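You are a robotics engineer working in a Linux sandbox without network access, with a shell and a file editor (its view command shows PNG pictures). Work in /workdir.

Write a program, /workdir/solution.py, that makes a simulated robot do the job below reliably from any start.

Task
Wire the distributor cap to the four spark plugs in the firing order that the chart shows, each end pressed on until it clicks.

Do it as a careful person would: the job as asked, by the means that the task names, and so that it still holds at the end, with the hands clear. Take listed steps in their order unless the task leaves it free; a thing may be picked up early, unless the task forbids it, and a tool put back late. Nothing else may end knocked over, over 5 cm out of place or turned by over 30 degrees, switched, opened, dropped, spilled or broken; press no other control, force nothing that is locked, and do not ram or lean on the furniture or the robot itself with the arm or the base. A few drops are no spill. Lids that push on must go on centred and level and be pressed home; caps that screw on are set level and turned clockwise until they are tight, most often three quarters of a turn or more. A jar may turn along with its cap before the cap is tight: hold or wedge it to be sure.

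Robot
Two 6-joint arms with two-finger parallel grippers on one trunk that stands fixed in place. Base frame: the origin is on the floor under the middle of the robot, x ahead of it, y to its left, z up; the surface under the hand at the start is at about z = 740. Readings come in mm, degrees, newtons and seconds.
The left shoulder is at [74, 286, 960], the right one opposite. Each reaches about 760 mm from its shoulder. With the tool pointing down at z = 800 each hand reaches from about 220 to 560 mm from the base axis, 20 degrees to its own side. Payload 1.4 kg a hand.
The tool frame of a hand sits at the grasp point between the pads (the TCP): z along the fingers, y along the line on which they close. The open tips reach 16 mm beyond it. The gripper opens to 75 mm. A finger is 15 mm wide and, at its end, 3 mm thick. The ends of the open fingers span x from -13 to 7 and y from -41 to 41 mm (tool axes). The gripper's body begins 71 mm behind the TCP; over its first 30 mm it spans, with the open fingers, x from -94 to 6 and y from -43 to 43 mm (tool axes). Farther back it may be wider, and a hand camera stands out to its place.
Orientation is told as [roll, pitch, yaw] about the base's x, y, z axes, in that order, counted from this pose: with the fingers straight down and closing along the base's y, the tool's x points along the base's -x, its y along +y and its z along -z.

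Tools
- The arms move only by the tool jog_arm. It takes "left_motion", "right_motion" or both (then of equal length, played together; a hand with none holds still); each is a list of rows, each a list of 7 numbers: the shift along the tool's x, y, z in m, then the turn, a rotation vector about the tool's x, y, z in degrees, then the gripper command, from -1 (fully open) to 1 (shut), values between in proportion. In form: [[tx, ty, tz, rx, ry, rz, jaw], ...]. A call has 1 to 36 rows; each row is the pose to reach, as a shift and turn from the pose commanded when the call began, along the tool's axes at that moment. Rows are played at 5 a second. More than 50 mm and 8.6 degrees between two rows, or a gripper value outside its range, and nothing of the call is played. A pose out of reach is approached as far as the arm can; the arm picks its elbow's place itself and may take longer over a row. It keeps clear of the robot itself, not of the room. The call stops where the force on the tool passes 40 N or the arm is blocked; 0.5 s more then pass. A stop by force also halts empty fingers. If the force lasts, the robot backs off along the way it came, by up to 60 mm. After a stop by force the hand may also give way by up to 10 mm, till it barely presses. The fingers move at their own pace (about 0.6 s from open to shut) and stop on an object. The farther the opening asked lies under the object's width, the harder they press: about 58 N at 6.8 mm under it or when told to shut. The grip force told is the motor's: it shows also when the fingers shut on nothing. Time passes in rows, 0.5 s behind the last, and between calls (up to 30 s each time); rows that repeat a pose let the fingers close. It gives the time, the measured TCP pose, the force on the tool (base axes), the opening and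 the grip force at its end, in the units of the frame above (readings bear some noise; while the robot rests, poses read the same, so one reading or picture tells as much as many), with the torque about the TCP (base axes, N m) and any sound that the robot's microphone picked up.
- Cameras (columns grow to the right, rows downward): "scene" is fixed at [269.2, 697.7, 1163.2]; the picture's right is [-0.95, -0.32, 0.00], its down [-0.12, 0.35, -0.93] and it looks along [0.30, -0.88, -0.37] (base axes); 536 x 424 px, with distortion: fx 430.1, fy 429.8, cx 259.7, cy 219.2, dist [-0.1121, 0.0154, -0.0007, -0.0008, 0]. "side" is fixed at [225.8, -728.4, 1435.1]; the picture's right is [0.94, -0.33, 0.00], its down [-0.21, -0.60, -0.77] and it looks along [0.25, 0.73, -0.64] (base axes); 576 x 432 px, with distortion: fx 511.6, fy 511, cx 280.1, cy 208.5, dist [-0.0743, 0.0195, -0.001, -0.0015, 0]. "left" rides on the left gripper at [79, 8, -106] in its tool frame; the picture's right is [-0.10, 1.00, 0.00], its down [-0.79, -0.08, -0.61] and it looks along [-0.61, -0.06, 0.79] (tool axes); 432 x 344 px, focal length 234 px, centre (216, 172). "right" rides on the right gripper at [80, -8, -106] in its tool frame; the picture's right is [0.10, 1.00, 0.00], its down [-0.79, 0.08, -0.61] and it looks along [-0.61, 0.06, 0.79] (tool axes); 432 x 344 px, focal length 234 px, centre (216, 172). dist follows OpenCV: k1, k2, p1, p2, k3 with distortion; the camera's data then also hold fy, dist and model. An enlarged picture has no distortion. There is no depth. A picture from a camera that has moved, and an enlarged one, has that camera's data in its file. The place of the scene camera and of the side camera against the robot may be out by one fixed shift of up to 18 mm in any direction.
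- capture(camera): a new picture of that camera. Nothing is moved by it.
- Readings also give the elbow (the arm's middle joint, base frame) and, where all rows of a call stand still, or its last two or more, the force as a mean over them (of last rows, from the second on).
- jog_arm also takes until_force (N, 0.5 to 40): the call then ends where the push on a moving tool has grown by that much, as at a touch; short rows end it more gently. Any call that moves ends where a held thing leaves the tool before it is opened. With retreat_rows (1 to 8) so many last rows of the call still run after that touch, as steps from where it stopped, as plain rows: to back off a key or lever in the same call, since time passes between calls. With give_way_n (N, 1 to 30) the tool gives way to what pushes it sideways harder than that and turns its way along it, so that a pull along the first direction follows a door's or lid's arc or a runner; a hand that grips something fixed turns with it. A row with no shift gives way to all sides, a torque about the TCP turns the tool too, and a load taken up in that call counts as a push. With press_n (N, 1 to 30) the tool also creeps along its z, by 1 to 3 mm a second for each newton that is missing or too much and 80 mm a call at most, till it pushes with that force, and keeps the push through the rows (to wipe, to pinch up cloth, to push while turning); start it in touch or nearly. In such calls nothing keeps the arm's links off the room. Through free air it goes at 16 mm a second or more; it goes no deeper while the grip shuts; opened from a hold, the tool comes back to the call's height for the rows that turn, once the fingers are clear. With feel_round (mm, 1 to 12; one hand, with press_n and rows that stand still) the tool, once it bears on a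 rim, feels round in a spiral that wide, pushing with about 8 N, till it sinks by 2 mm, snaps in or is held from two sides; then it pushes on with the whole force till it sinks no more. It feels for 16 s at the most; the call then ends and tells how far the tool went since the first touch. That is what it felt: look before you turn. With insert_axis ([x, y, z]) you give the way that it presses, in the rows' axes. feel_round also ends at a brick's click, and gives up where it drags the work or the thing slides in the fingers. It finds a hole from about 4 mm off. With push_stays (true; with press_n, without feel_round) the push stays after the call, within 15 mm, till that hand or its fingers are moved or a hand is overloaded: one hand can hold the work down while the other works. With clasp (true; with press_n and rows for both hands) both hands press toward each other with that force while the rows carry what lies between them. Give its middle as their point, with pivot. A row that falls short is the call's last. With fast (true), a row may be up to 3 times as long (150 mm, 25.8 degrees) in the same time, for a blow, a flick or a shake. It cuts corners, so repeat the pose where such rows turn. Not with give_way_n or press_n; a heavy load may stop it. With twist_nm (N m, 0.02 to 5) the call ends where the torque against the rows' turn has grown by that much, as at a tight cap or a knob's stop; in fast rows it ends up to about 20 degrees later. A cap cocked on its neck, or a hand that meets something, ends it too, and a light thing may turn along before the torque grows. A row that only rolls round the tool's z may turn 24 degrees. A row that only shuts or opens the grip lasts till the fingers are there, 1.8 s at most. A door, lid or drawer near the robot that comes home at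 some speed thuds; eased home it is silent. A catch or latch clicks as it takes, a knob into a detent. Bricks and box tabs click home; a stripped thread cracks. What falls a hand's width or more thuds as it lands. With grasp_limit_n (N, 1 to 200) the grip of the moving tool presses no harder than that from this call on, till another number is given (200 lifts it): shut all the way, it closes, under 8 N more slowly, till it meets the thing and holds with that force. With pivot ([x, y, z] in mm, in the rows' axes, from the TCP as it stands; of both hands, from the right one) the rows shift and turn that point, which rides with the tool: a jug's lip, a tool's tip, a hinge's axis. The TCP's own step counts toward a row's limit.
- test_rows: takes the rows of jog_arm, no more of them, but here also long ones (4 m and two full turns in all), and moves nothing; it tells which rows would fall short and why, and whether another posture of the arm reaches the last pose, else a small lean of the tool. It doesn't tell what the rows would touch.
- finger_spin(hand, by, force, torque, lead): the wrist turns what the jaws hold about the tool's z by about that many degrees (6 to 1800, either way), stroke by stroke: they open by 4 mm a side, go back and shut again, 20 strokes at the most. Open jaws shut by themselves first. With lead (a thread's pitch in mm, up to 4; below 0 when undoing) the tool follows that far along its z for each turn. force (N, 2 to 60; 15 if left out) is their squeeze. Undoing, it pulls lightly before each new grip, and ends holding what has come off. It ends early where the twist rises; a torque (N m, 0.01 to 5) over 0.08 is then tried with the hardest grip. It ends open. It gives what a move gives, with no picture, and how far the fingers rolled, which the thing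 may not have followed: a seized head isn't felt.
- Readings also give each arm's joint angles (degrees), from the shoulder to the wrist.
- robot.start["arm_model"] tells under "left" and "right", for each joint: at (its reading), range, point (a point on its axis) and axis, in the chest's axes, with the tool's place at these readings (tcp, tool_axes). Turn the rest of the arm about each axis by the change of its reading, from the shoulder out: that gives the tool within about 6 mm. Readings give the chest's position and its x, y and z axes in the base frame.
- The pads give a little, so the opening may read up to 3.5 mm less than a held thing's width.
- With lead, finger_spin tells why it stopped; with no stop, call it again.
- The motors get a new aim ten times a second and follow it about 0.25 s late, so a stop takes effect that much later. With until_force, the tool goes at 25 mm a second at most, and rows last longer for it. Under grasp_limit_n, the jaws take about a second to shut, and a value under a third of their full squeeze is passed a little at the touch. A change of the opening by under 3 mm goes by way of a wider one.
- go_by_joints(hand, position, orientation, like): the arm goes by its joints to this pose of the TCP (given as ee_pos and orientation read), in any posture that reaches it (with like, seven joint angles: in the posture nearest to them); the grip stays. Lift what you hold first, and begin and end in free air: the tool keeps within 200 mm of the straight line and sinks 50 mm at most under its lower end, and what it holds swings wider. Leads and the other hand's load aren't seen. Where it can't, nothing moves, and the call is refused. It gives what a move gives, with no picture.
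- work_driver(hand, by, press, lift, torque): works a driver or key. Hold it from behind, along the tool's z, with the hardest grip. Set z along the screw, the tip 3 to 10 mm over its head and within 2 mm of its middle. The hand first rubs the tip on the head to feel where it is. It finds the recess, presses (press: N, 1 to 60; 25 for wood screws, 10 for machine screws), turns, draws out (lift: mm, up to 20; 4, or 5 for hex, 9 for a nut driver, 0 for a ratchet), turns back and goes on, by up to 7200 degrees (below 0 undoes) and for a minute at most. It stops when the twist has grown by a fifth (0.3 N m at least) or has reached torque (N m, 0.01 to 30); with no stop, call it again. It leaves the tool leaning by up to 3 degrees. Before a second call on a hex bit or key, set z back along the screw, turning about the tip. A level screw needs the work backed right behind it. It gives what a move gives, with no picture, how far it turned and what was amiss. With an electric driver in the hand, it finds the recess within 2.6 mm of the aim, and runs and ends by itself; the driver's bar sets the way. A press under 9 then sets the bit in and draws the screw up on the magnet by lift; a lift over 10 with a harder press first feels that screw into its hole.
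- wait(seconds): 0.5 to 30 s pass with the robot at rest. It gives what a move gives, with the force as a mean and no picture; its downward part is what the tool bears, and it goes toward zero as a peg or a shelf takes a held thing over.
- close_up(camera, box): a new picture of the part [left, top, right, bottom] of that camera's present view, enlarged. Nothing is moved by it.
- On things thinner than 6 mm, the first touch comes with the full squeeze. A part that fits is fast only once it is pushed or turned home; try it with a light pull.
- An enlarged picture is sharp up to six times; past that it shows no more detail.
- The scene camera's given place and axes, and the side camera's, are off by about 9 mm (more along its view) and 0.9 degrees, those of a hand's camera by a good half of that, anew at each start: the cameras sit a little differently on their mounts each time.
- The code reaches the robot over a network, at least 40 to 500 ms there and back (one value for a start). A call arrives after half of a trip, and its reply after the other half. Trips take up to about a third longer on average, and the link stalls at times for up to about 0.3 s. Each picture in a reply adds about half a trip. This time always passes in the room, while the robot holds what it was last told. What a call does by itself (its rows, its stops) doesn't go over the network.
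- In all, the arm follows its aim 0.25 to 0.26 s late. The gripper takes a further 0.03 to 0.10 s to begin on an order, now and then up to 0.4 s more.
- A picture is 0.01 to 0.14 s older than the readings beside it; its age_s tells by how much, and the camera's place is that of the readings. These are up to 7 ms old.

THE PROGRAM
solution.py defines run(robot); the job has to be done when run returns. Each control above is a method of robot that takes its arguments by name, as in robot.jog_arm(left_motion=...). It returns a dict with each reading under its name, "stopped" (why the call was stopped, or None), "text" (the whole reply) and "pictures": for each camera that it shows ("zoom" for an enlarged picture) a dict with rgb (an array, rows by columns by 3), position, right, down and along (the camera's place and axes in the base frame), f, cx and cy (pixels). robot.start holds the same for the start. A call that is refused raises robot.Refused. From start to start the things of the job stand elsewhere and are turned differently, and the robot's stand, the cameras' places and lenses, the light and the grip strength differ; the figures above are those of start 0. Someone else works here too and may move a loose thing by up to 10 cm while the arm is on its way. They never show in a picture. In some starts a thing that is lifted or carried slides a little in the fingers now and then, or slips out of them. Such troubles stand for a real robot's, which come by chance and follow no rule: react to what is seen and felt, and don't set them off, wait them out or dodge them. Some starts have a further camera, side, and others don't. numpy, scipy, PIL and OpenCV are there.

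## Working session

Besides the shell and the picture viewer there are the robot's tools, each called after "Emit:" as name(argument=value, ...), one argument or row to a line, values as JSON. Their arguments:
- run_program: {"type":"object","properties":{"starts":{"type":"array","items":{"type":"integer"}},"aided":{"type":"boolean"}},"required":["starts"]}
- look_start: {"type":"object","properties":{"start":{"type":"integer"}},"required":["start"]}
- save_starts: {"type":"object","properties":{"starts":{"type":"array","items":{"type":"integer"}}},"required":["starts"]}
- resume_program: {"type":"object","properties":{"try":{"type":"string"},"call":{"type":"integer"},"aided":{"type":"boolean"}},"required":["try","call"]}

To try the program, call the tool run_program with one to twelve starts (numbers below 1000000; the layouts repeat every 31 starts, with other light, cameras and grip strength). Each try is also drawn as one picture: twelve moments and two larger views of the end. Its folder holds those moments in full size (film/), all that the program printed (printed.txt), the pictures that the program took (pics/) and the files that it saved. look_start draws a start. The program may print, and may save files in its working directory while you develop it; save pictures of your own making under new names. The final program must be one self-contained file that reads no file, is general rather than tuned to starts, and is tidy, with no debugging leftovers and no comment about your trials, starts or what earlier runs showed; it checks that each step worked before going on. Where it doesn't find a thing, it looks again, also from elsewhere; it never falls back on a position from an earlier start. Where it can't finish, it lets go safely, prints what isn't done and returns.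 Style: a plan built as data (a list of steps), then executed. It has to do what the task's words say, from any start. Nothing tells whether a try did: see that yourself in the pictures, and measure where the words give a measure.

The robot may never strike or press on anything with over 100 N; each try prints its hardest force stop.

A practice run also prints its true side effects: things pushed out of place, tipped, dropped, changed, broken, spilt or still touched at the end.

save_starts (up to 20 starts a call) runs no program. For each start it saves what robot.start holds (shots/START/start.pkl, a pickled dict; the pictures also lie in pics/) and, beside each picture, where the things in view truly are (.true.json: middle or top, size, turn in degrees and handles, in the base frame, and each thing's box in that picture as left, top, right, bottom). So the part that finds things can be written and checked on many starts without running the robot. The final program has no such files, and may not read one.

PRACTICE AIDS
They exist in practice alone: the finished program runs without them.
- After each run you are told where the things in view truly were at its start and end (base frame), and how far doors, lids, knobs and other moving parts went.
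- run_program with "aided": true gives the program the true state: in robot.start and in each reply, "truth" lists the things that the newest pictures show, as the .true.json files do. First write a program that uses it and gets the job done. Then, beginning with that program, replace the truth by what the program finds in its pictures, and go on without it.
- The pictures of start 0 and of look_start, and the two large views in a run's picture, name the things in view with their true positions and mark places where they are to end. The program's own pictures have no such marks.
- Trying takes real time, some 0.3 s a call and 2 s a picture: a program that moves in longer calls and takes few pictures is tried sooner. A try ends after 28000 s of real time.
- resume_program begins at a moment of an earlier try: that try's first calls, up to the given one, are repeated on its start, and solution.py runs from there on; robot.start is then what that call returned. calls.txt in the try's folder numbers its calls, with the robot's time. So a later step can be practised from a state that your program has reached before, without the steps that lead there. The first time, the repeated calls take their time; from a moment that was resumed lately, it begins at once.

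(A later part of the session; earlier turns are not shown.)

```bash
cd /workdir; ls dev dev/src; wc -l dev/src/*; cp -r dev/src dev/src_032; cat dev/src/a_head.py
```

```text
dev:
__pycache__
arch.py
ba0.py
bias.py
bm.py
boards.pkl
body.pkl
build.py
cache
cal.pkl
calls.py
core.py
dbg.py
dm.py
ed.py
ex.py
exp010.py
exp013.py
exp014.py
fake.py
hang.pkl
harness.py
lib.py
mont.py
n.sh
par.json
pr.py
raw.py
refine.py
show.py
snap.py
sol.py
sol_old.py
solution_026.py
solution_debug.py
solution_faults.py
src
src_017
src_020
src_021
src_022
src_023
src_024
src_025
src_027
src_029
src_old
st.py
surv.pkl
t1.py
t10.py
t11.py
t12.py
t13.py
t14.py
t15.py
t16.py
t17.py
t18.py
t19.py
t2.py
t20.py
t21.py
t22.py
t23.py
t24.py
t25.py
t26.py
t27.py
t28.py
t29.py
t3.py
t30.py
t31.py
t32.py
t33.py
t34.py
t35.py
t36.py
t37.py
t38.py
t39.py
t4.py
t40.py
t41.py
t42.py
t43.py
t44.py
t45.py
t46.py
t47.py
t48.py
t49.py
t5.py
t50.py
t51.py
t52.py
t53.py
t54.py
t55.py
t56.py
t6.py
t7.py
t8.py
t9.py
tr.py
trails.pkl

dev/src:
a_head.py
b_vision.py
c_models.py
d_robot.py
e_plan.py
f_job.py
  116 dev/src/a_head.py
  248 dev/src/b_vision.py
  233 dev/src/c_models.py
  264 dev/src/d_robot.py
  246 dev/src/e_plan.py
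  596 dev/src/f_job.py
 1703 total
"""Wires a distributor cap to four spark plugs, with both hands and by the hands' cameras.

One hand lifts a lead by one end and the other takes the hanging end. Both carry the lead over
the board, and each lines its end up with its post and presses until the end is heard to snap.
Lengths are in mm, angles in degrees and forces in newtons; poses are 4 x 4 matrices.
"""
import re
from collections import Counter, namedtuple
from contextlib import suppress
from functools import partial

import cv2
import numpy as np
from scipy.optimize import linear_sum_assignment
from scipy.spatial.transform import Rotation

X_AXIS, Y_AXIS, UP = np.eye(3)
HANDS = ("left", "right")
KINDS = ("black", "orange")
OTHER = {"left": "right", "right": "left", "black": "orange", "orange": "black"}
SIDE = {"left": 1, "right": -1}
TABLE = 740.0


class Trouble(Exception):
    """A step did not work."""


class Blocked(Trouble):
    """An arm did not get where it was sent."""


# ---------------------------------------------------------------- geometry

def length(v):
    return np.linalg.norm(v, axis=-1)


def unit(v):
    return np.asarray(v, float) / np.maximum(length(v), 1e-9)[..., None]


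def dot(a, b):
    return (a * b).sum(-1)


def turn(axis, degrees):
    """Rotation matrices about an axis."""
    vectors = np.nan_to_num(np.radians(np.asarray(degrees, float))[..., None] * axis)
    return Rotation.from_rotvec(vectors.reshape(-1, 3)).as_matrix().reshape(vectors.shape + (3,))


def angle_between(a, b):
    return np.degrees(np.arccos(np.clip(dot(unit(a), unit(b)), -1, 1)))


def angle_about(axis, a, b):
    """The signed angle from a to b, seen along an axis."""
    return np.degrees(np.arctan2(dot(axis, np.cross(a, b)), dot(a, b) - dot(a, axis) * dot(b, axis)))


def heading(v):
    return angle_about(UP, X_AXIS, v)


def frame(rotation=np.eye(3), origin=(0, 0, 0)):
    pose = np.zeros(np.broadcast_shapes(np.shape(rotation)[:-2], np.shape(origin)[:-1]) + (4, 4))
    pose[..., :3, :3], pose[..., :3, 3], pose[..., 3, 3] = rotation, origin, 1
    return pose


def shift(by):
    return frame(origin=by)


def inverse(pose):
    return np.linalg.inv(pose)


def rotate(pose, vectors):
    return (pose[..., :3, :3] @ np.asarray(vectors, float)[..., None])[..., 0]


def place(pose, points):
    return rotate(pose, points) + pose[..., :3, 3]


def nudge(step):
    """Pose of a step: three shifts, then a rotation vector."""
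    return frame(turn(step[3:], 1), step[:3])


def step_of(pose):
    return np.r_[pose[:3, 3], np.degrees(Rotation.from_matrix(pose[:3, :3]).as_rotvec())]


def squared_up(columns):
    u, _, v = np.linalg.svd(np.array(columns, float).T)
    return u @ v


def tool_pose(position, pitch=0, yaw=0, roll=0):
    """Tool pose in the robot's own terms; a negative pitch points the fingers ahead."""
    return frame(turn(UP, yaw) @ turn(Y_AXIS, pitch) @ turn(X_AXIS, roll) @ np.diag([-1.0, 1, -1]), position)


def grid(*axes):
    return np.stack(np.meshgrid(*axes, indexing="ij"), -1).reshape(-1, len(axes)).astype(float)


def ramp(x, low, high):
    return np.clip((x - low) / (high - low), 0, 1)


def scatter_of(*sigmas):
    return np.diag(np.square(np.array(sigmas, float)))
```

```bash
cd /workdir; cat dev/src/d_robot.py
```

```text
# ---------------------------------------------------------------- the robot

JOINTS = [0, 1, 3, 4, 5, 6]
STIFFNESS = np.array([80, 80, 80, 11, 10, 10.0])    # N m per radian
OPENING = 75.0
MOST_ROWS, LONGEST_STRIDE = 36, 41
NO_FORCE = np.zeros(3)


def strides_of(poses):
    """The sizes of the steps between poses, a degree counting as 5 mm."""
    return np.array([max(length(step[:3]), 5 * length(step[3:])) for step in map(step_of, inverse(poses[:-1]) @ poses[1:])])


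def between(start, goal, shares):
    """Poses on the straight way from one pose to another."""
    step, shares = step_of(inverse(start) @ goal), np.asarray(shares)
    return start @ frame(turn(step[3:], shares), shares[..., None] * step[:3])


class Chain:
    """The joints of one arm: a swivel, three parallel hinges and a wrist of two joints."""

    def __init__(self, model, chest):
        self.home = np.array(model["at"])[JOINTS]
        self.limits = np.array(model["range"])[JOINTS]
        self.points = np.array(model["point"])[JOINTS] + chest
        self.axes = unit(np.array(model["axis"])[JOINTS])
        self.tool = frame(squared_up(model["tool_axes"]), np.add(model["tcp"], chest))
        self.wrist = self.points[5] + self.axes[5] * dot(self.axes[5], self.points[4] - self.points[5])
        self.crook = angle_about(self.axes[2], *np.diff(self.points[1:4], axis=0))
        self.limits[2, 0] = self.home[2] - self.crook + 15

    def joint(self, k, change):
        rotation = turn(self.axes[k], change)
        return frame(rotation, self.points[k] - rotation @ self.points[k])

    def forward(self, angles):
        """The tool's pose, and a point and the direction of each joint's axis."""
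        pose, points, axes = np.eye(4), [], []
        for k in range(6):
            pose = pose @ self.joint(k, angles[..., k] - self.home[k])
            points.append(place(pose, self.points[k]))
            axes.append(rotate(pose, self.axes[k]))
        return pose @ self.tool, np.stack(points, -2), np.stack(axes, -2)

    def solve(self, goal):
        """The joint angles that reach `goal`, limits aside; the arm is stretched where it is too far."""
        (base, shoulder, elbow, hinge), (swivel, across, _, _, tilt, roll) = self.points[:4], self.axes
        motion = goal @ inverse(self.tool)
        first = angle_about(swivel, self.wrist - base, place(motion, self.wrist) - base)
        motion = self.joint(0, -first) @ motion
        new_roll = rotate(motion, roll)
        new_tilt = unit(np.cross(across, new_roll)) * np.sign(tilt @ np.cross(across, roll))
        total = angle_about(across, tilt, new_tilt)
        fifth = angle_about(new_tilt, across, new_roll) - angle_about(tilt, across, roll)
        reach = place(motion, self.wrist) + turn(across, total) @ (hinge - self.wrist) - shoulder
        upper, lower = elbow - shoulder, hinge - elbow
        cosine = (dot(reach, reach) - upper @ upper - lower @ lower) / (2 * length(upper) * length(lower))
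        third = np.degrees(np.arccos(np.clip(cosine, -1, 1))) - self.crook
        second = angle_about(across, upper + turn(across, third) @ lower, reach)
        sixth = angle_about(new_roll, new_tilt, rotate(motion, tilt))
        return (self.home + np.stack([first, second, third, total - second - third, fifth, sixth], -1) + 180) % 360 - 180

    def loads(self, angles):
        """The torque of the arm's weight on each joint, in N m."""
        tool, points, axes = self.forward(angles)
        elbow, hinge, wrist = (points[..., k, :] for k in (2, 3, 4))
        masses = [(elbow, 1.2, 2), ((elbow + hinge) / 2, 0.5, 3), (hinge, 0.4, 3), (wrist, 0.4, 4),
                  (place(tool, (-40, 0, -110)), 0.9, 6)]
        return sum(0.00981 * mass * dot(axes, np.cross(UP, centre[..., None, :] - points)) * (np.arange(6) < carriers)
                   for centre, mass, carriers in masses)

    def give(self, angles, force):
        """By how much the joints must be aimed past `angles` for the tool to push with `force`."""
        tool, points, axes = self.forward(angles)
        levers = np.cross(axes, tool[..., None, :3, 3] - points) / 1000
        return np.degrees(dot(levers, force[..., None, :]) / STIFFNESS)


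class Rig:
    """Moves the arms and takes pictures, and learns from those how the arms differ from their readings.

    `state` holds the board's x, y, z and yaw, then for each arm the errors of its joints' readings,
    the joints' give under load and the step from the told to the true place of its camera.
    """

    ARM_DOUBT = [2.6] * 6 + [0.01, 0.2, 0.2, 0.5, 0.5, 0.5] + [4.5, 3, 5, 0.6, 0.6, 0.6]
    FIRST_DOUBT = scatter_of(15, 15, 1.5, 2, *ARM_DOUBT * 2)
    PLAY = scatter_of(1.3, 1.3, 1.3, 0.4, 0.4, 0.4)

    def __init__(self, robot):
        self.robot, self.reading = robot, robot.start
        chest, pictures = np.array(robot.start["chest position"]), robot.start["pictures"]
        self.chains = {h: Chain(robot.start["arm_model"][h], chest) for h in HANDS}
        self.mounts = {h: inverse(self.told(h)) @ View(pictures[h]).pose for h in HANDS}
        self.balances = {h: white_balance(pictures[h]["rgb"]) for h in HANDS}
        self.openings = dict.fromkeys(HANDS, OPENING)
        self.aims, self.heard = {}, ""
        self.own = {"left": slice(4, 22), "right": slice(22, 40)}
        self.state = self.doubt = None

    def forget(self, x, y, yaw):
        """Begins anew from a rough place of the board."""
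        self.state = np.r_[x, y, TABLE, yaw, np.zeros(36)]
        self.doubt = self.FIRST_DOUBT
        for hand in HANDS:
            self.state[self.own[hand]][9:12] = 0.4

    def call(self, name, **arguments):
        try:
            reply = getattr(self.robot, name)(**arguments)
        except self.robot.Refused as refusal:
            raise Trouble(f"{name} was refused: {refusal}")
        if "left_ee_pos" in reply:
            self.reading = reply
        self.heard += reply.get("heard", "")
        return reply

    def told(self, hand):
        roll, pitch, yaw = self.reading[hand + "_orientation"]
        return tool_pose(self.reading[hand + "_ee_pos"], pitch, yaw, roll)

    def width(self, hand):
        return self.reading[hand + "_width"]

    def board(self, state=None):
        x, y, z, yaw = (self.state if state is None else state)[:4]
        return frame(turn(UP, yaw), (x, y, z))

    def mount(self, hand, state=None):
        return self.mounts[hand] @ nudge((self.state if state is None else state)[self.own[hand]][12:])

    def bend(self, hand, angles, state=None):
        """By how much the true joint angles exceed those read."""
        own = (self.state if state is None else state)[self.own[hand]]
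        return own[:6] + own[6:12] * self.chains[hand].loads(angles)

    def angles(self, hand, state=None):
        """The true joint angles, as far as known."""
        read = self.chains[hand].solve(self.told(hand))
        return read + self.bend(hand, read, state)

    def tool(self, hand, state=None):
        return self.chains[hand].forward(self.angles(hand, state))[0]

    def aim(self, hand, angles, force=NO_FORCE):
        """The joint angles to command so that the arm takes true `angles` and pushes with `force`."""
        return angles - self.bend(hand, angles - self.bend(hand, angles)) + self.chains[hand].give(angles, force)

    def play(self, paths, forces=NO_FORCE, touching=False):
        """Takes the tools through true poses, one a row, pushing with `forces`; returns what was heard.

        After a move that ends `touching` something, the next one starts from where this one aimed.
        """
        aims, commands = {}, {}
        for hand, path in paths.items():
            chain = self.chains[hand]
            aims[hand] = np.vstack([chain.solve(self.aims.pop(hand, self.told(hand))),
                                    np.clip(self.aim(hand, chain.solve(path), forces), *(chain.limits + (1, -1)).T)])
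        strides = np.max([strides_of(self.chains[hand].forward(aim)[0]) for hand, aim in aims.items()], 0)
        counts = np.ceil(strides / LONGEST_STRIDE + 1e-6).astype(int)
        marks = np.concatenate([[0]] + [k + np.arange(1, count + 1) / count for k, count in enumerate(counts)])
        for hand, aim in aims.items():
            angles = np.array([np.interp(marks, np.arange(len(aim)), column) for column in aim.T]).T
            commands[hand] = self.chains[hand].forward(angles)[0]
        earlier = len(self.heard)
        for first in range(0, len(marks) - 1, MOST_ROWS):
            part = {hand: poses[first:first + MOST_ROWS + 1] for hand, poses in commands.items()}
            reply = self.call("jog_arm", **{hand + "_motion": self.rows(hand, poses) for hand, poses in part.items()})
            short = re.search(r"out of reach.*?\(row (\d+): (.*?); short by ([\d.]+) mm", reply["text"])
            if reply["stopped"] or short:
                break
        if not touching and (reply["stopped"] or short and first + int(short[1]) < len(marks) - 2):
            raise Blocked(reply["stopped"] or short[2])
        for hand, poses in part.items() if touching and not reply["stopped"] else ():
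            self.aims[hand] = poses[-1]
            if short:
                before, asked = poses[int(short[1]) - 1:][:2]
                self.aims[hand] = between(asked, before, ramp(float(short[3]), 0, length((asked - before)[:3, 3]) + 0.1))
        return self.heard[earlier:]

    def rows(self, hand, poses):
        """The rows that lead from the first of some poses through the others."""
        steps = map(step_of, inverse(poses[0]) @ poses[1:])
        return [[*(step[:3] / 1000).tolist(), *step[3:].tolist(), 1 - 2 * self.openings[hand] / OPENING] for step in steps]

    def follow(self, ways, pace=36.0, touching=False):
        """Takes the tools along ways, at `pace` mm a row. `way(shares)` gives true poses for shares from 0 to 1."""
        shares = np.linspace(0, 1, 41)
        gone = np.r_[0, np.cumsum(np.max([strides_of(way(shares)) for way in ways.values()], 0) + 1e-6)]
        marks = np.interp(np.linspace(0, gone[-1], int(gone[-1] / pace) + 2)[1:], gone, shares)
        self.play({hand: way(np.r_[marks, 1]) for hand, way in ways.items()}, touching=touching)

    def move(self, goals, pace=30.0, within=None, touching=False):
        """Moves the tools straight to true poses; with `within`, corrects until they are that near."""
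        for _ in range(3):
            self.follow({hand: partial(between, self.tool(hand), goal) for hand, goal in goals.items()}, pace, touching)
            if within is None or all(length((self.tool(h) - goal)[:3, 3]) < within for h, goal in goals.items()):
                break

    def leap(self, hand, angles):
        """Has the robot itself take an arm to true joint angles, which also frees a joint that was pushed past its limit."""
        aim = self.aim(hand, angles)
        tool = self.chains[hand].forward(aim)[0] @ inverse(tool_pose(np.zeros(3)))
        self.call("go_by_joints", hand=hand, position=tool[:3, 3].tolist(), like=np.insert(aim, 2, 0).tolist(),
                  orientation=Rotation.from_matrix(tool[:3, :3]).as_euler("xyz", degrees=True).tolist())

    def set_jaws(self, openings):
        self.openings.update(openings)
        self.play({hand: np.array([self.tool(hand)] * 2) for hand in openings})

    def view(self, hand, picture):
        return View(picture, self.tool(hand) @ self.mount(hand), self.balances[hand])

    def look(self, hand):
        return self.view(hand, self.call("capture", camera=hand)["pictures"][hand])

    def zoom(self, hand, point, times):
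        """An enlarged view round a point."""
        whole = self.view(hand, self.robot.start["pictures"][hand])
        half = whole.size / (2 * times)
        centre = np.clip(whole.project(point), half, whole.size - half)
        box = np.r_[centre - half, centre + half].round().astype(int).tolist()
        return self.view(hand, self.call("close_up", camera=hand, box=box)["pictures"]["zoom"])

    def sight(self, hand, views, shape, pose_at, play, enough):
        """Finds a known shape in a hand's views and learns from it; returns its pose as that hand sees it.

        A poor fit casts doubt on what was learnt before, so that the next search is wider.
        """
        def seen_at(state):
            return inverse(self.tool(hand, state) @ self.mount(hand, state)) @ pose_at(state)

        expected = seen_at(self.state)
        slopes = np.zeros((6, len(self.state)))
        for k in np.r_[:4, self.own[hand]]:
            slopes[:, k] = step_of(seen_at(self.state + 0.01 * np.eye(len(self.state))[k]) @ inverse(expected)) / 0.01
        scatter = slopes @ self.doubt @ slopes.T + play
        moved = stepping(views[0].pose @ expected, views[0].pose)
        blur = np.clip(np.sqrt(np.diag(scatter)[3:].max()) * 5, 5, 20)
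        step = search(shape, moved, views[0], scatter, np.r_[np.geomspace(blur, 2, int(4 + blur / 3)), 2])
        step, left, support = max((fit(shape, moved, views[:1], scatter, reaches, step)
                                   for reaches in ((4, 3, 2), (16, 12, 9, 6, 4, 3, 2))), key=lambda found: found[2])
        if len(views) > 1:
            step, left, support = fit(shape, moved, views, scatter, (6, 4, 3, 2, 2), step)
        pose = None
        if support > enough and step @ np.linalg.solve(scatter, step) < 40:
            gain = self.doubt @ slopes.T @ np.linalg.inv(scatter)
            self.state = self.state + gain @ step
            self.doubt = self.doubt - gain @ (scatter - left) @ gain.T
            for view in views:
                view.pose = self.tool(hand) @ self.mount(hand)
            pose = views[0].pose @ nudge(step) @ expected
        if pose is None or support < 0.4:
            self.doubt = self.doubt + 0.1 * self.FIRST_DOUBT
        return pose

    def sight_fingers(self, hand, view):
        play = scatter_of(0.3, 0.3, 0.3, 0.1, 0.1, 0.1)
        return self.sight(hand, [view], Fingers(), lambda state: self.tool(hand, state), play, 0.6)

    def sight_board(self, hand, views, wired=(), enough=0.25):
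        return self.sight(hand, views, board_shape(wired), self.board, self.PLAY, enough)
```

```bash
cd /workdir; cat dev/src/e_plan.py
```

```text
# ---------------------------------------------------------------- finding room to move

# In the tool's frame: the held end as last seen, the same as it was gripped, and the way to the lead's other leg.
# Then by how much the hanging lead's course was seen to differ from what HANG tells, and whether this grip has failed at the board.
NO_MISS = np.zeros((1 + 2 * LEG_POINTS, 3))
Hold = namedtuple("Hold", "kind end gripped beside miss failed", defaults=[NO_MISS, False])
# For tilts of a held end: how far ahead and how far down the other end hangs, and its own tilt.
HANG = np.array([[0, 2, 25, 3], [18, 30, 35, 14], [38, 54, 65, 21], [64, 65, 115, 28], [91, 70, 167, 36]])
LONGEST_SPAN = 220
# The least, usual and greatest slant at which an end is taken in the air.
AIR_SLANTS = {"black": (58, 74, 81), "orange": (56, 66, 72)}
# Where each hand usually holds a lead out to the other, in the board's frame.
MEETINGS = {"left": (-195, 270, 280), "right": (-195, 60, 280)}
# Ways to hold it out, as a bent lead may hide its end or be in the taker's way:
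# the held end's tilt, its roll about its length, and the angle between the hands' bearings.
Variant = namedtuple("Variant", "tilt roll angle")
VARIANTS = [Variant(52, 0, 100), Variant(82, 0, 100), Variant(52, 45, 100), Variant(70, -45, 100),
            Variant(75, 45, 140), Variant(35, 0, 100), Variant(52, -45, 140)]
OTHER_ANGLES = (50, 100, 160, 205, 245)
# The numbers of a meeting are the held end's x, y and z over the board, its tilt, the holder's bearing,
# the angle from that to the taker's bearing, and the taker's slant.
Meeting = namedtuple("Meeting", "cost variant numbers holding taking")
MEETING_SPREAD, TAKER_SPREAD = np.array([(40, 70, 35, 10, 25, 25, 4.0), (0, 0, 0, 0, 0, 20, 8)])
# The robot's crossbeam and the arms' feet on it, in the base frame.
BODY = [((-400, -450, 795), (175, 450, 848)), ((-400, -450, 848), (120, 450, 1000))]
# Balls (x, y, z, radius) in the tool's frame that fill a finger, from its inner face, and the rest of a hand.
FINGER_BALLS = [(-3, 2, 8, 8), (-6, 2, -12, 12), (-13, 2, -34, 17), (-14, 2, -58, 20), (-46, 2, -58, 18), (-68, 10, -62, 13), (-84, 10, -64, 11)]
HAND_BALLS = [(x, side * y, z, r) for side in (1, -1) for x, y, z, r in ((-72, 22, -88, 23), (-16, 22, -88, 23), (-85, 34, -80, 12))]
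HAND_BALLS += [(-44, 0, -125, 38), (-44, 0, -166, 42), (40, 0, -112, 14)]
HOUSING = ((-94, -43, -200), (6, 43, -71))
FINGER_EDGE = 7


def grip(slant, height=MIDDLE[2]):
    """The tool's pose in an end's frame: the fingers come along its x, `slant` degrees off its length."""
    return frame(turn(Y_AXIS, 180 - slant), height * UP)


def back(distance):
    return shift((0, 0, -distance))


def centred(end):
    """An end's pose in the tool's frame once the fingers have shut on it."""
    return end_pose(place(end, MIDDLE) * [1, 0, 1], unit(end[:3, 2] * [1, 0, 1]), UP)


def level(held):
    """The level frame at an end's middle whose x is the way that the end leans."""
    return frame(turn(UP, heading(held[..., :3, 2])), place(held, MIDDLE))


def leg(middle, axis):
    """Points on the cable as it leaves an end and sags."""
    runs = LINK * np.arange(LEG_POINTS)[:, None]
    middle, axis = middle[..., None, :], axis[..., None, :]
    return middle + (MIDDLE[2] + runs) * axis - 0.003 * runs ** 2 * (UP - axis[..., 2:] * axis)


def course_of(tool, hold):
    """The course of a lead that hangs from a tool."""
    held, beside = tool @ hold.end, rotate(tool, hold.beside)
    far, low, lean = (np.interp(angle_between(held[..., :3, 2], UP), HANG[:, 0], column)[..., None] for column in HANG.T[1:])
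    middle = place(level(held), far * X_AXIS - low * UP) + 41 * beside
    axis = unit(rotate(level(held), turn(Y_AXIS, lean[..., 0]) @ UP) + 0.1 * beside)
    points = [middle[..., None, :], leg(middle, axis), leg(place(held, MIDDLE), held[..., :3, 2])[..., ::-1, :]]
    return np.concatenate(points, -2) + rotate(level(held)[..., None, :, :], hold.miss)


def hanging_end(tool, hold):
    """The middle and the axis of the free end of a lead that hangs from a tool."""
    middle, top = np.moveaxis(course_of(tool, hold), -2, 0)[:2]
    return middle, unit(top - middle)


def grip_in_air(middle, axis, bearing, slant):
    return end_pose(middle, axis, turn(UP, bearing) @ X_AXIS) @ grip(slant, 24)


def minimise(cost, mean, spread, rounds=9, count=160):
    """Random search that narrows down on the lowest cost; `cost` takes many trials at once."""
    chance, best = np.random.default_rng(0), np.array(mean, float)
    for _ in range(rounds):
        trials = np.vstack([best, mean + spread * chance.standard_normal((count, len(best)))])
        costs = cost(trials)
        elite = trials[np.argsort(costs)[:count // 8]]
        best, mean, spread = elite[0], elite.mean(0), 0.3 * np.asarray(spread) + 0.7 * elite.std(0)
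    return best


def distance_to(boxes, points):
    """Distance from points to the nearest of some boxes; below zero inside one."""
    boxes, points = np.array(boxes, float), points[..., None, :]
    out = np.maximum(boxes[:, 0] - points, points - boxes[:, 1])
    return (length(np.maximum(out, 0)) + np.minimum(out.max(-1), 0)).min(-1)


class Mover:
    """Knows what the hands hold and what stands on the board, and finds ways and places that keep clear."""

    def __init__(self, rig):
        self.rig, self.holds, self.wired = rig, {}, []

    def balls(self, hand, angles, opening=None):
        """The tool's pose, and centres and radii of balls that fill the forearm, the hand and the end in it."""
        tool, joints, _ = self.rig.chains[hand].forward(angles)
        half = 9 if hand in self.holds else (opening or self.rig.openings[hand]) / 2
        own = [(x, side * (half + y), z, r) for side in (1, -1) for x, y, z, r in FINGER_BALLS]
        own += HAND_BALLS + [(79, 8 * SIDE[hand], -106, 18)]
        if hand in self.holds:
            own += [(*place(self.holds[hand].end, z * UP), 10) for z in (6, 50)]
        own = np.array(own)
        forearm = joints[..., 3:4, :] + np.linspace(0, 1, 4)[:, None] * (joints[..., 2:3, :] - joints[..., 3:4, :])
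        return tool, np.concatenate([forearm, place(tool[..., None, :, :], own[:, :3])], -2), np.r_[[45] * 4, own[:, 3]]

    def distance(self, points, solids=SOLIDS, wired=None):
        """Distance from points to the things on and by the table, the leads that are set included."""
        board = self.rig.board()
        arches = [np.array([TOWERS[cylinder], PLUGS[cylinder]]) for cylinder in (self.wired if wired is None else wired)]
        boxes = solids + [((*arch.min(0) - 15, 0), (*arch.max(0) + 15, ARCH_HEIGHT)) for arch in arches]
        return np.minimum(distance_to(boxes, place(inverse(board), points)), distance_to([BENCH], points - board[:3, 3]))

    def body_gap(self, hand, aim):
        """How far a commanded posture keeps from the robot's own body."""
        _, centres, radii = self.balls(hand, aim)
        return (distance_to(BODY, centres) - radii)[..., 4:].min(-1)

    def freedom(self, hand, angles):
        """Degrees to the nearest joint limit, or mm to the robot's body if those are fewer."""
        aim, (low, high) = self.rig.aim(hand, angles), self.rig.chains[hand].limits.T
        return np.minimum(np.minimum(aim - low, high - aim).min(-1), self.body_gap(hand, aim))

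    def posture(self, hand, tool):
        """The joint angles for a tool pose, and by how many mm they fall short of it."""
        chain = self.rig.chains[hand]
        angles = chain.solve(tool)
        return angles, length((chain.forward(angles)[0] - tool)[..., :3, 3])

    def leeway(self, hand, tool):
        """The arm's freedom at a tool pose; below zero where the pose is out of reach."""
        angles, short = self.posture(hand, tool)
        return np.where(short > 0.5, -short, self.freedom(hand, angles))

    def first_in_reach(self, hand, tools, enough=2):
        """The first of some tool poses that leaves enough leeway, else the one that leaves most."""
        return tools[np.minimum(self.leeway(hand, np.array(tools)), enough).argmax()]

    def force_for(self, hand, tool, push):
        """A force that presses down with `push`, and ahead no more than is needed to aim clear of the robot's body.

        Also tells how far the aim then keeps from that body.
        """
        forces = np.arange(13)[:, None] * (turn(UP, -20 * SIDE[hand]) @ X_AXIS) - push * UP
        gaps = self.body_gap(hand, self.rig.aim(hand, self.posture(hand, tool)[0][..., None, :], forces))
        return forces[np.minimum(gaps, 5).argmax(-1)], gaps.max(-1)

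    def margins(self, postures, taking=False):
        """How well postures of the two arms keep clear, in several respects; from 1 on, all is well."""
        found, bodies = [], {hand: self.balls(hand, angles) for hand, angles in postures.items()}
        for hand, (tool, centres, radii) in bodies.items():
            found += [self.freedom(hand, postures[hand]) / 10, (self.distance(centres) - radii).min(-1) / 25]
            if list(self.holds) == [hand]:
                course, (free_tool, free_centres, free_radii) = course_of(tool, self.holds[hand]), bodies[OTHER[hand]]
                gaps = (length(course[..., None, :] - free_centres[..., None, :, :]) - free_radii).min(-1)
                found += [(self.distance(course[..., 0, :]) - 28) / 25, (distance_to(BODY, course[..., 0, :]) - 28) / 25,
                          distance_to([HOUSING], place(inverse(free_tool)[..., None, :, :], course)).min(-1) / 30,
                          (gaps / (np.interp(range(len(NO_MISS)), (1, 4, 10), (5, 18, 30)) if taking else 35)).min(-1)]
        (tool, centres, radii), (other_tool, other_centres, other_radii) = bodies.values()
        gaps = length(centres[..., None, :] - other_centres[..., None, :, :]) - radii[:, None] - other_radii
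        found.append(gaps.min((-1, -2)) / 25)
        if len(self.holds) == 2:
            found.append(1 + (LONGEST_SPAN - length((tool - other_tool)[..., :3, 3])) / 20)
        return np.stack(np.broadcast_arrays(*found), -1)

    def travel(self, goals, pace=36.0):
        """Takes tools to poses by their joints, swerving as far as is needed to keep clear."""
        starts = {hand: self.rig.angles(hand) for hand in HANDS}
        ends = {**starts, **{hand: self.posture(hand, goal)[0] for hand, goal in goals.items()}}
        wanted = np.minimum(np.minimum(self.margins(starts), self.margins(ends)), 1)

        def postures(swerves, shares):
            shares, by = shares[:, None], dict(zip(goals, np.split(swerves, len(goals), -1)))
            return {hand: starts[hand] + shares * (ends[hand] - starts[hand]) + 4 * shares * (1 - shares) * by[hand][..., None, :]
                    if hand in goals else starts[hand] for hand in HANDS}

        def cost(swerves):
            lack = np.maximum(wanted - self.margins(postures(swerves, np.linspace(0, 1, 12)[1:-1])), 0)
            return (lack ** 2).sum((-1, -2)) + (swerves ** 2).sum(-1) / 60 ** 2

        swerve = np.zeros(6 * len(goals))
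        if cost(swerve) > 0.05:
            swerve = minimise(cost, swerve, 15, count=100)

        def way(hand, shares):
            return self.rig.chains[hand].forward(postures(swerve, shares)[hand])[0]

        self.rig.follow({hand: partial(way, hand) for hand in goals}, pace)

    def make_room(self):
        """Moves the arms a little, away from their joints' limits and from whatever they are near to."""
        rig, starts = self.rig, {hand: self.rig.angles(hand) for hand in HANDS}

        def postures(steps):
            return {hand: starts[hand] + step for hand, step in zip(HANDS, np.split(steps, 2, -1))}

        def cost(steps):
            return (np.maximum(1.2 - self.margins(postures(steps)), 0) ** 2).sum(-1) + (steps ** 2).sum(-1) / 25 ** 2

        for hand, angles in postures(minimise(cost, np.zeros(12), 4, 12)).items():
            try:
                rig.play({hand: np.array([rig.chains[hand].forward(angles)[0]] * 3)})
            except Blocked:
                with suppress(Trouble):
                    rig.leap(hand, angles)

    def note_course(self, holder, points):
        """Keeps the hanging lead's course as it was seen; if only its first points were, the others follow them part of the way."""
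        tool, hold = self.rig.tool(holder), self.holds[holder]
        change = points - course_of(tool, hold)[:len(points)]
        change = np.vstack([change, np.linspace(change[-1], 0, len(NO_MISS) - len(points))])
        self.holds[holder] = hold._replace(miss=hold.miss + change @ level(tool @ hold.end)[:3, :3])

    def meeting(self, holder, variant, near=None, spread=MEETING_SPREAD):
        """How to hold a lead so that the other hand can take its hanging end; close to a variant, and closer still to `near`."""
        taker, hold = OTHER[holder], self.holds[holder]
        least, slant, greatest = AIR_SLANTS[OTHER[hold.kind]]
        usual = np.r_[MEETINGS[holder], variant.tilt, np.array([-0.65, 1]) * SIDE[holder] * variant.angle, slant]

        def poses(numbers):
            axes = turn(UP, numbers[..., 4]) @ turn(Y_AXIS, numbers[..., 3]) @ turn(UP, variant.roll)
            tool = frame(axes, place(self.rig.board(), numbers[..., :3])) @ shift(-MIDDLE) @ inverse(hold.end)
            return tool, grip_in_air(*hanging_end(tool, hold), numbers[..., 4] + numbers[..., 5], numbers[..., 6])

        def cost(numbers):
            tool, taking = poses(numbers)
            held, held_short = self.posture(holder, tool)
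            taken, taken_short = self.posture(taker, np.array([taking, taking @ back(50), taking @ back(110)]))
            margins = self.margins({holder: held, taker: taken}, taking=True)
            lack = np.maximum(1.1 - margins, 0) + 4 * np.maximum(0.6 - margins, 0)
            habit = (((numbers - usual) / (150, 600, 250, 30, 250, 170, 15)) ** 2).sum(-1)
            stay = 0 if near is None else (((numbers - near) / (60, 60, 60, 12, 40, 100, 50)) ** 2).sum(-1)
            beyond = np.abs(numbers[..., 6] - np.clip(numbers[..., 6], least, greatest))
            return (lack ** 2).sum((0, -1)) + held_short + taken_short.sum(0) + habit + stay + beyond

        best = minimise(cost, usual, spread, 12) if near is None else minimise(cost, near, spread / 3)
        return Meeting(cost(best[None])[0], variant, best, *poses(best))
```

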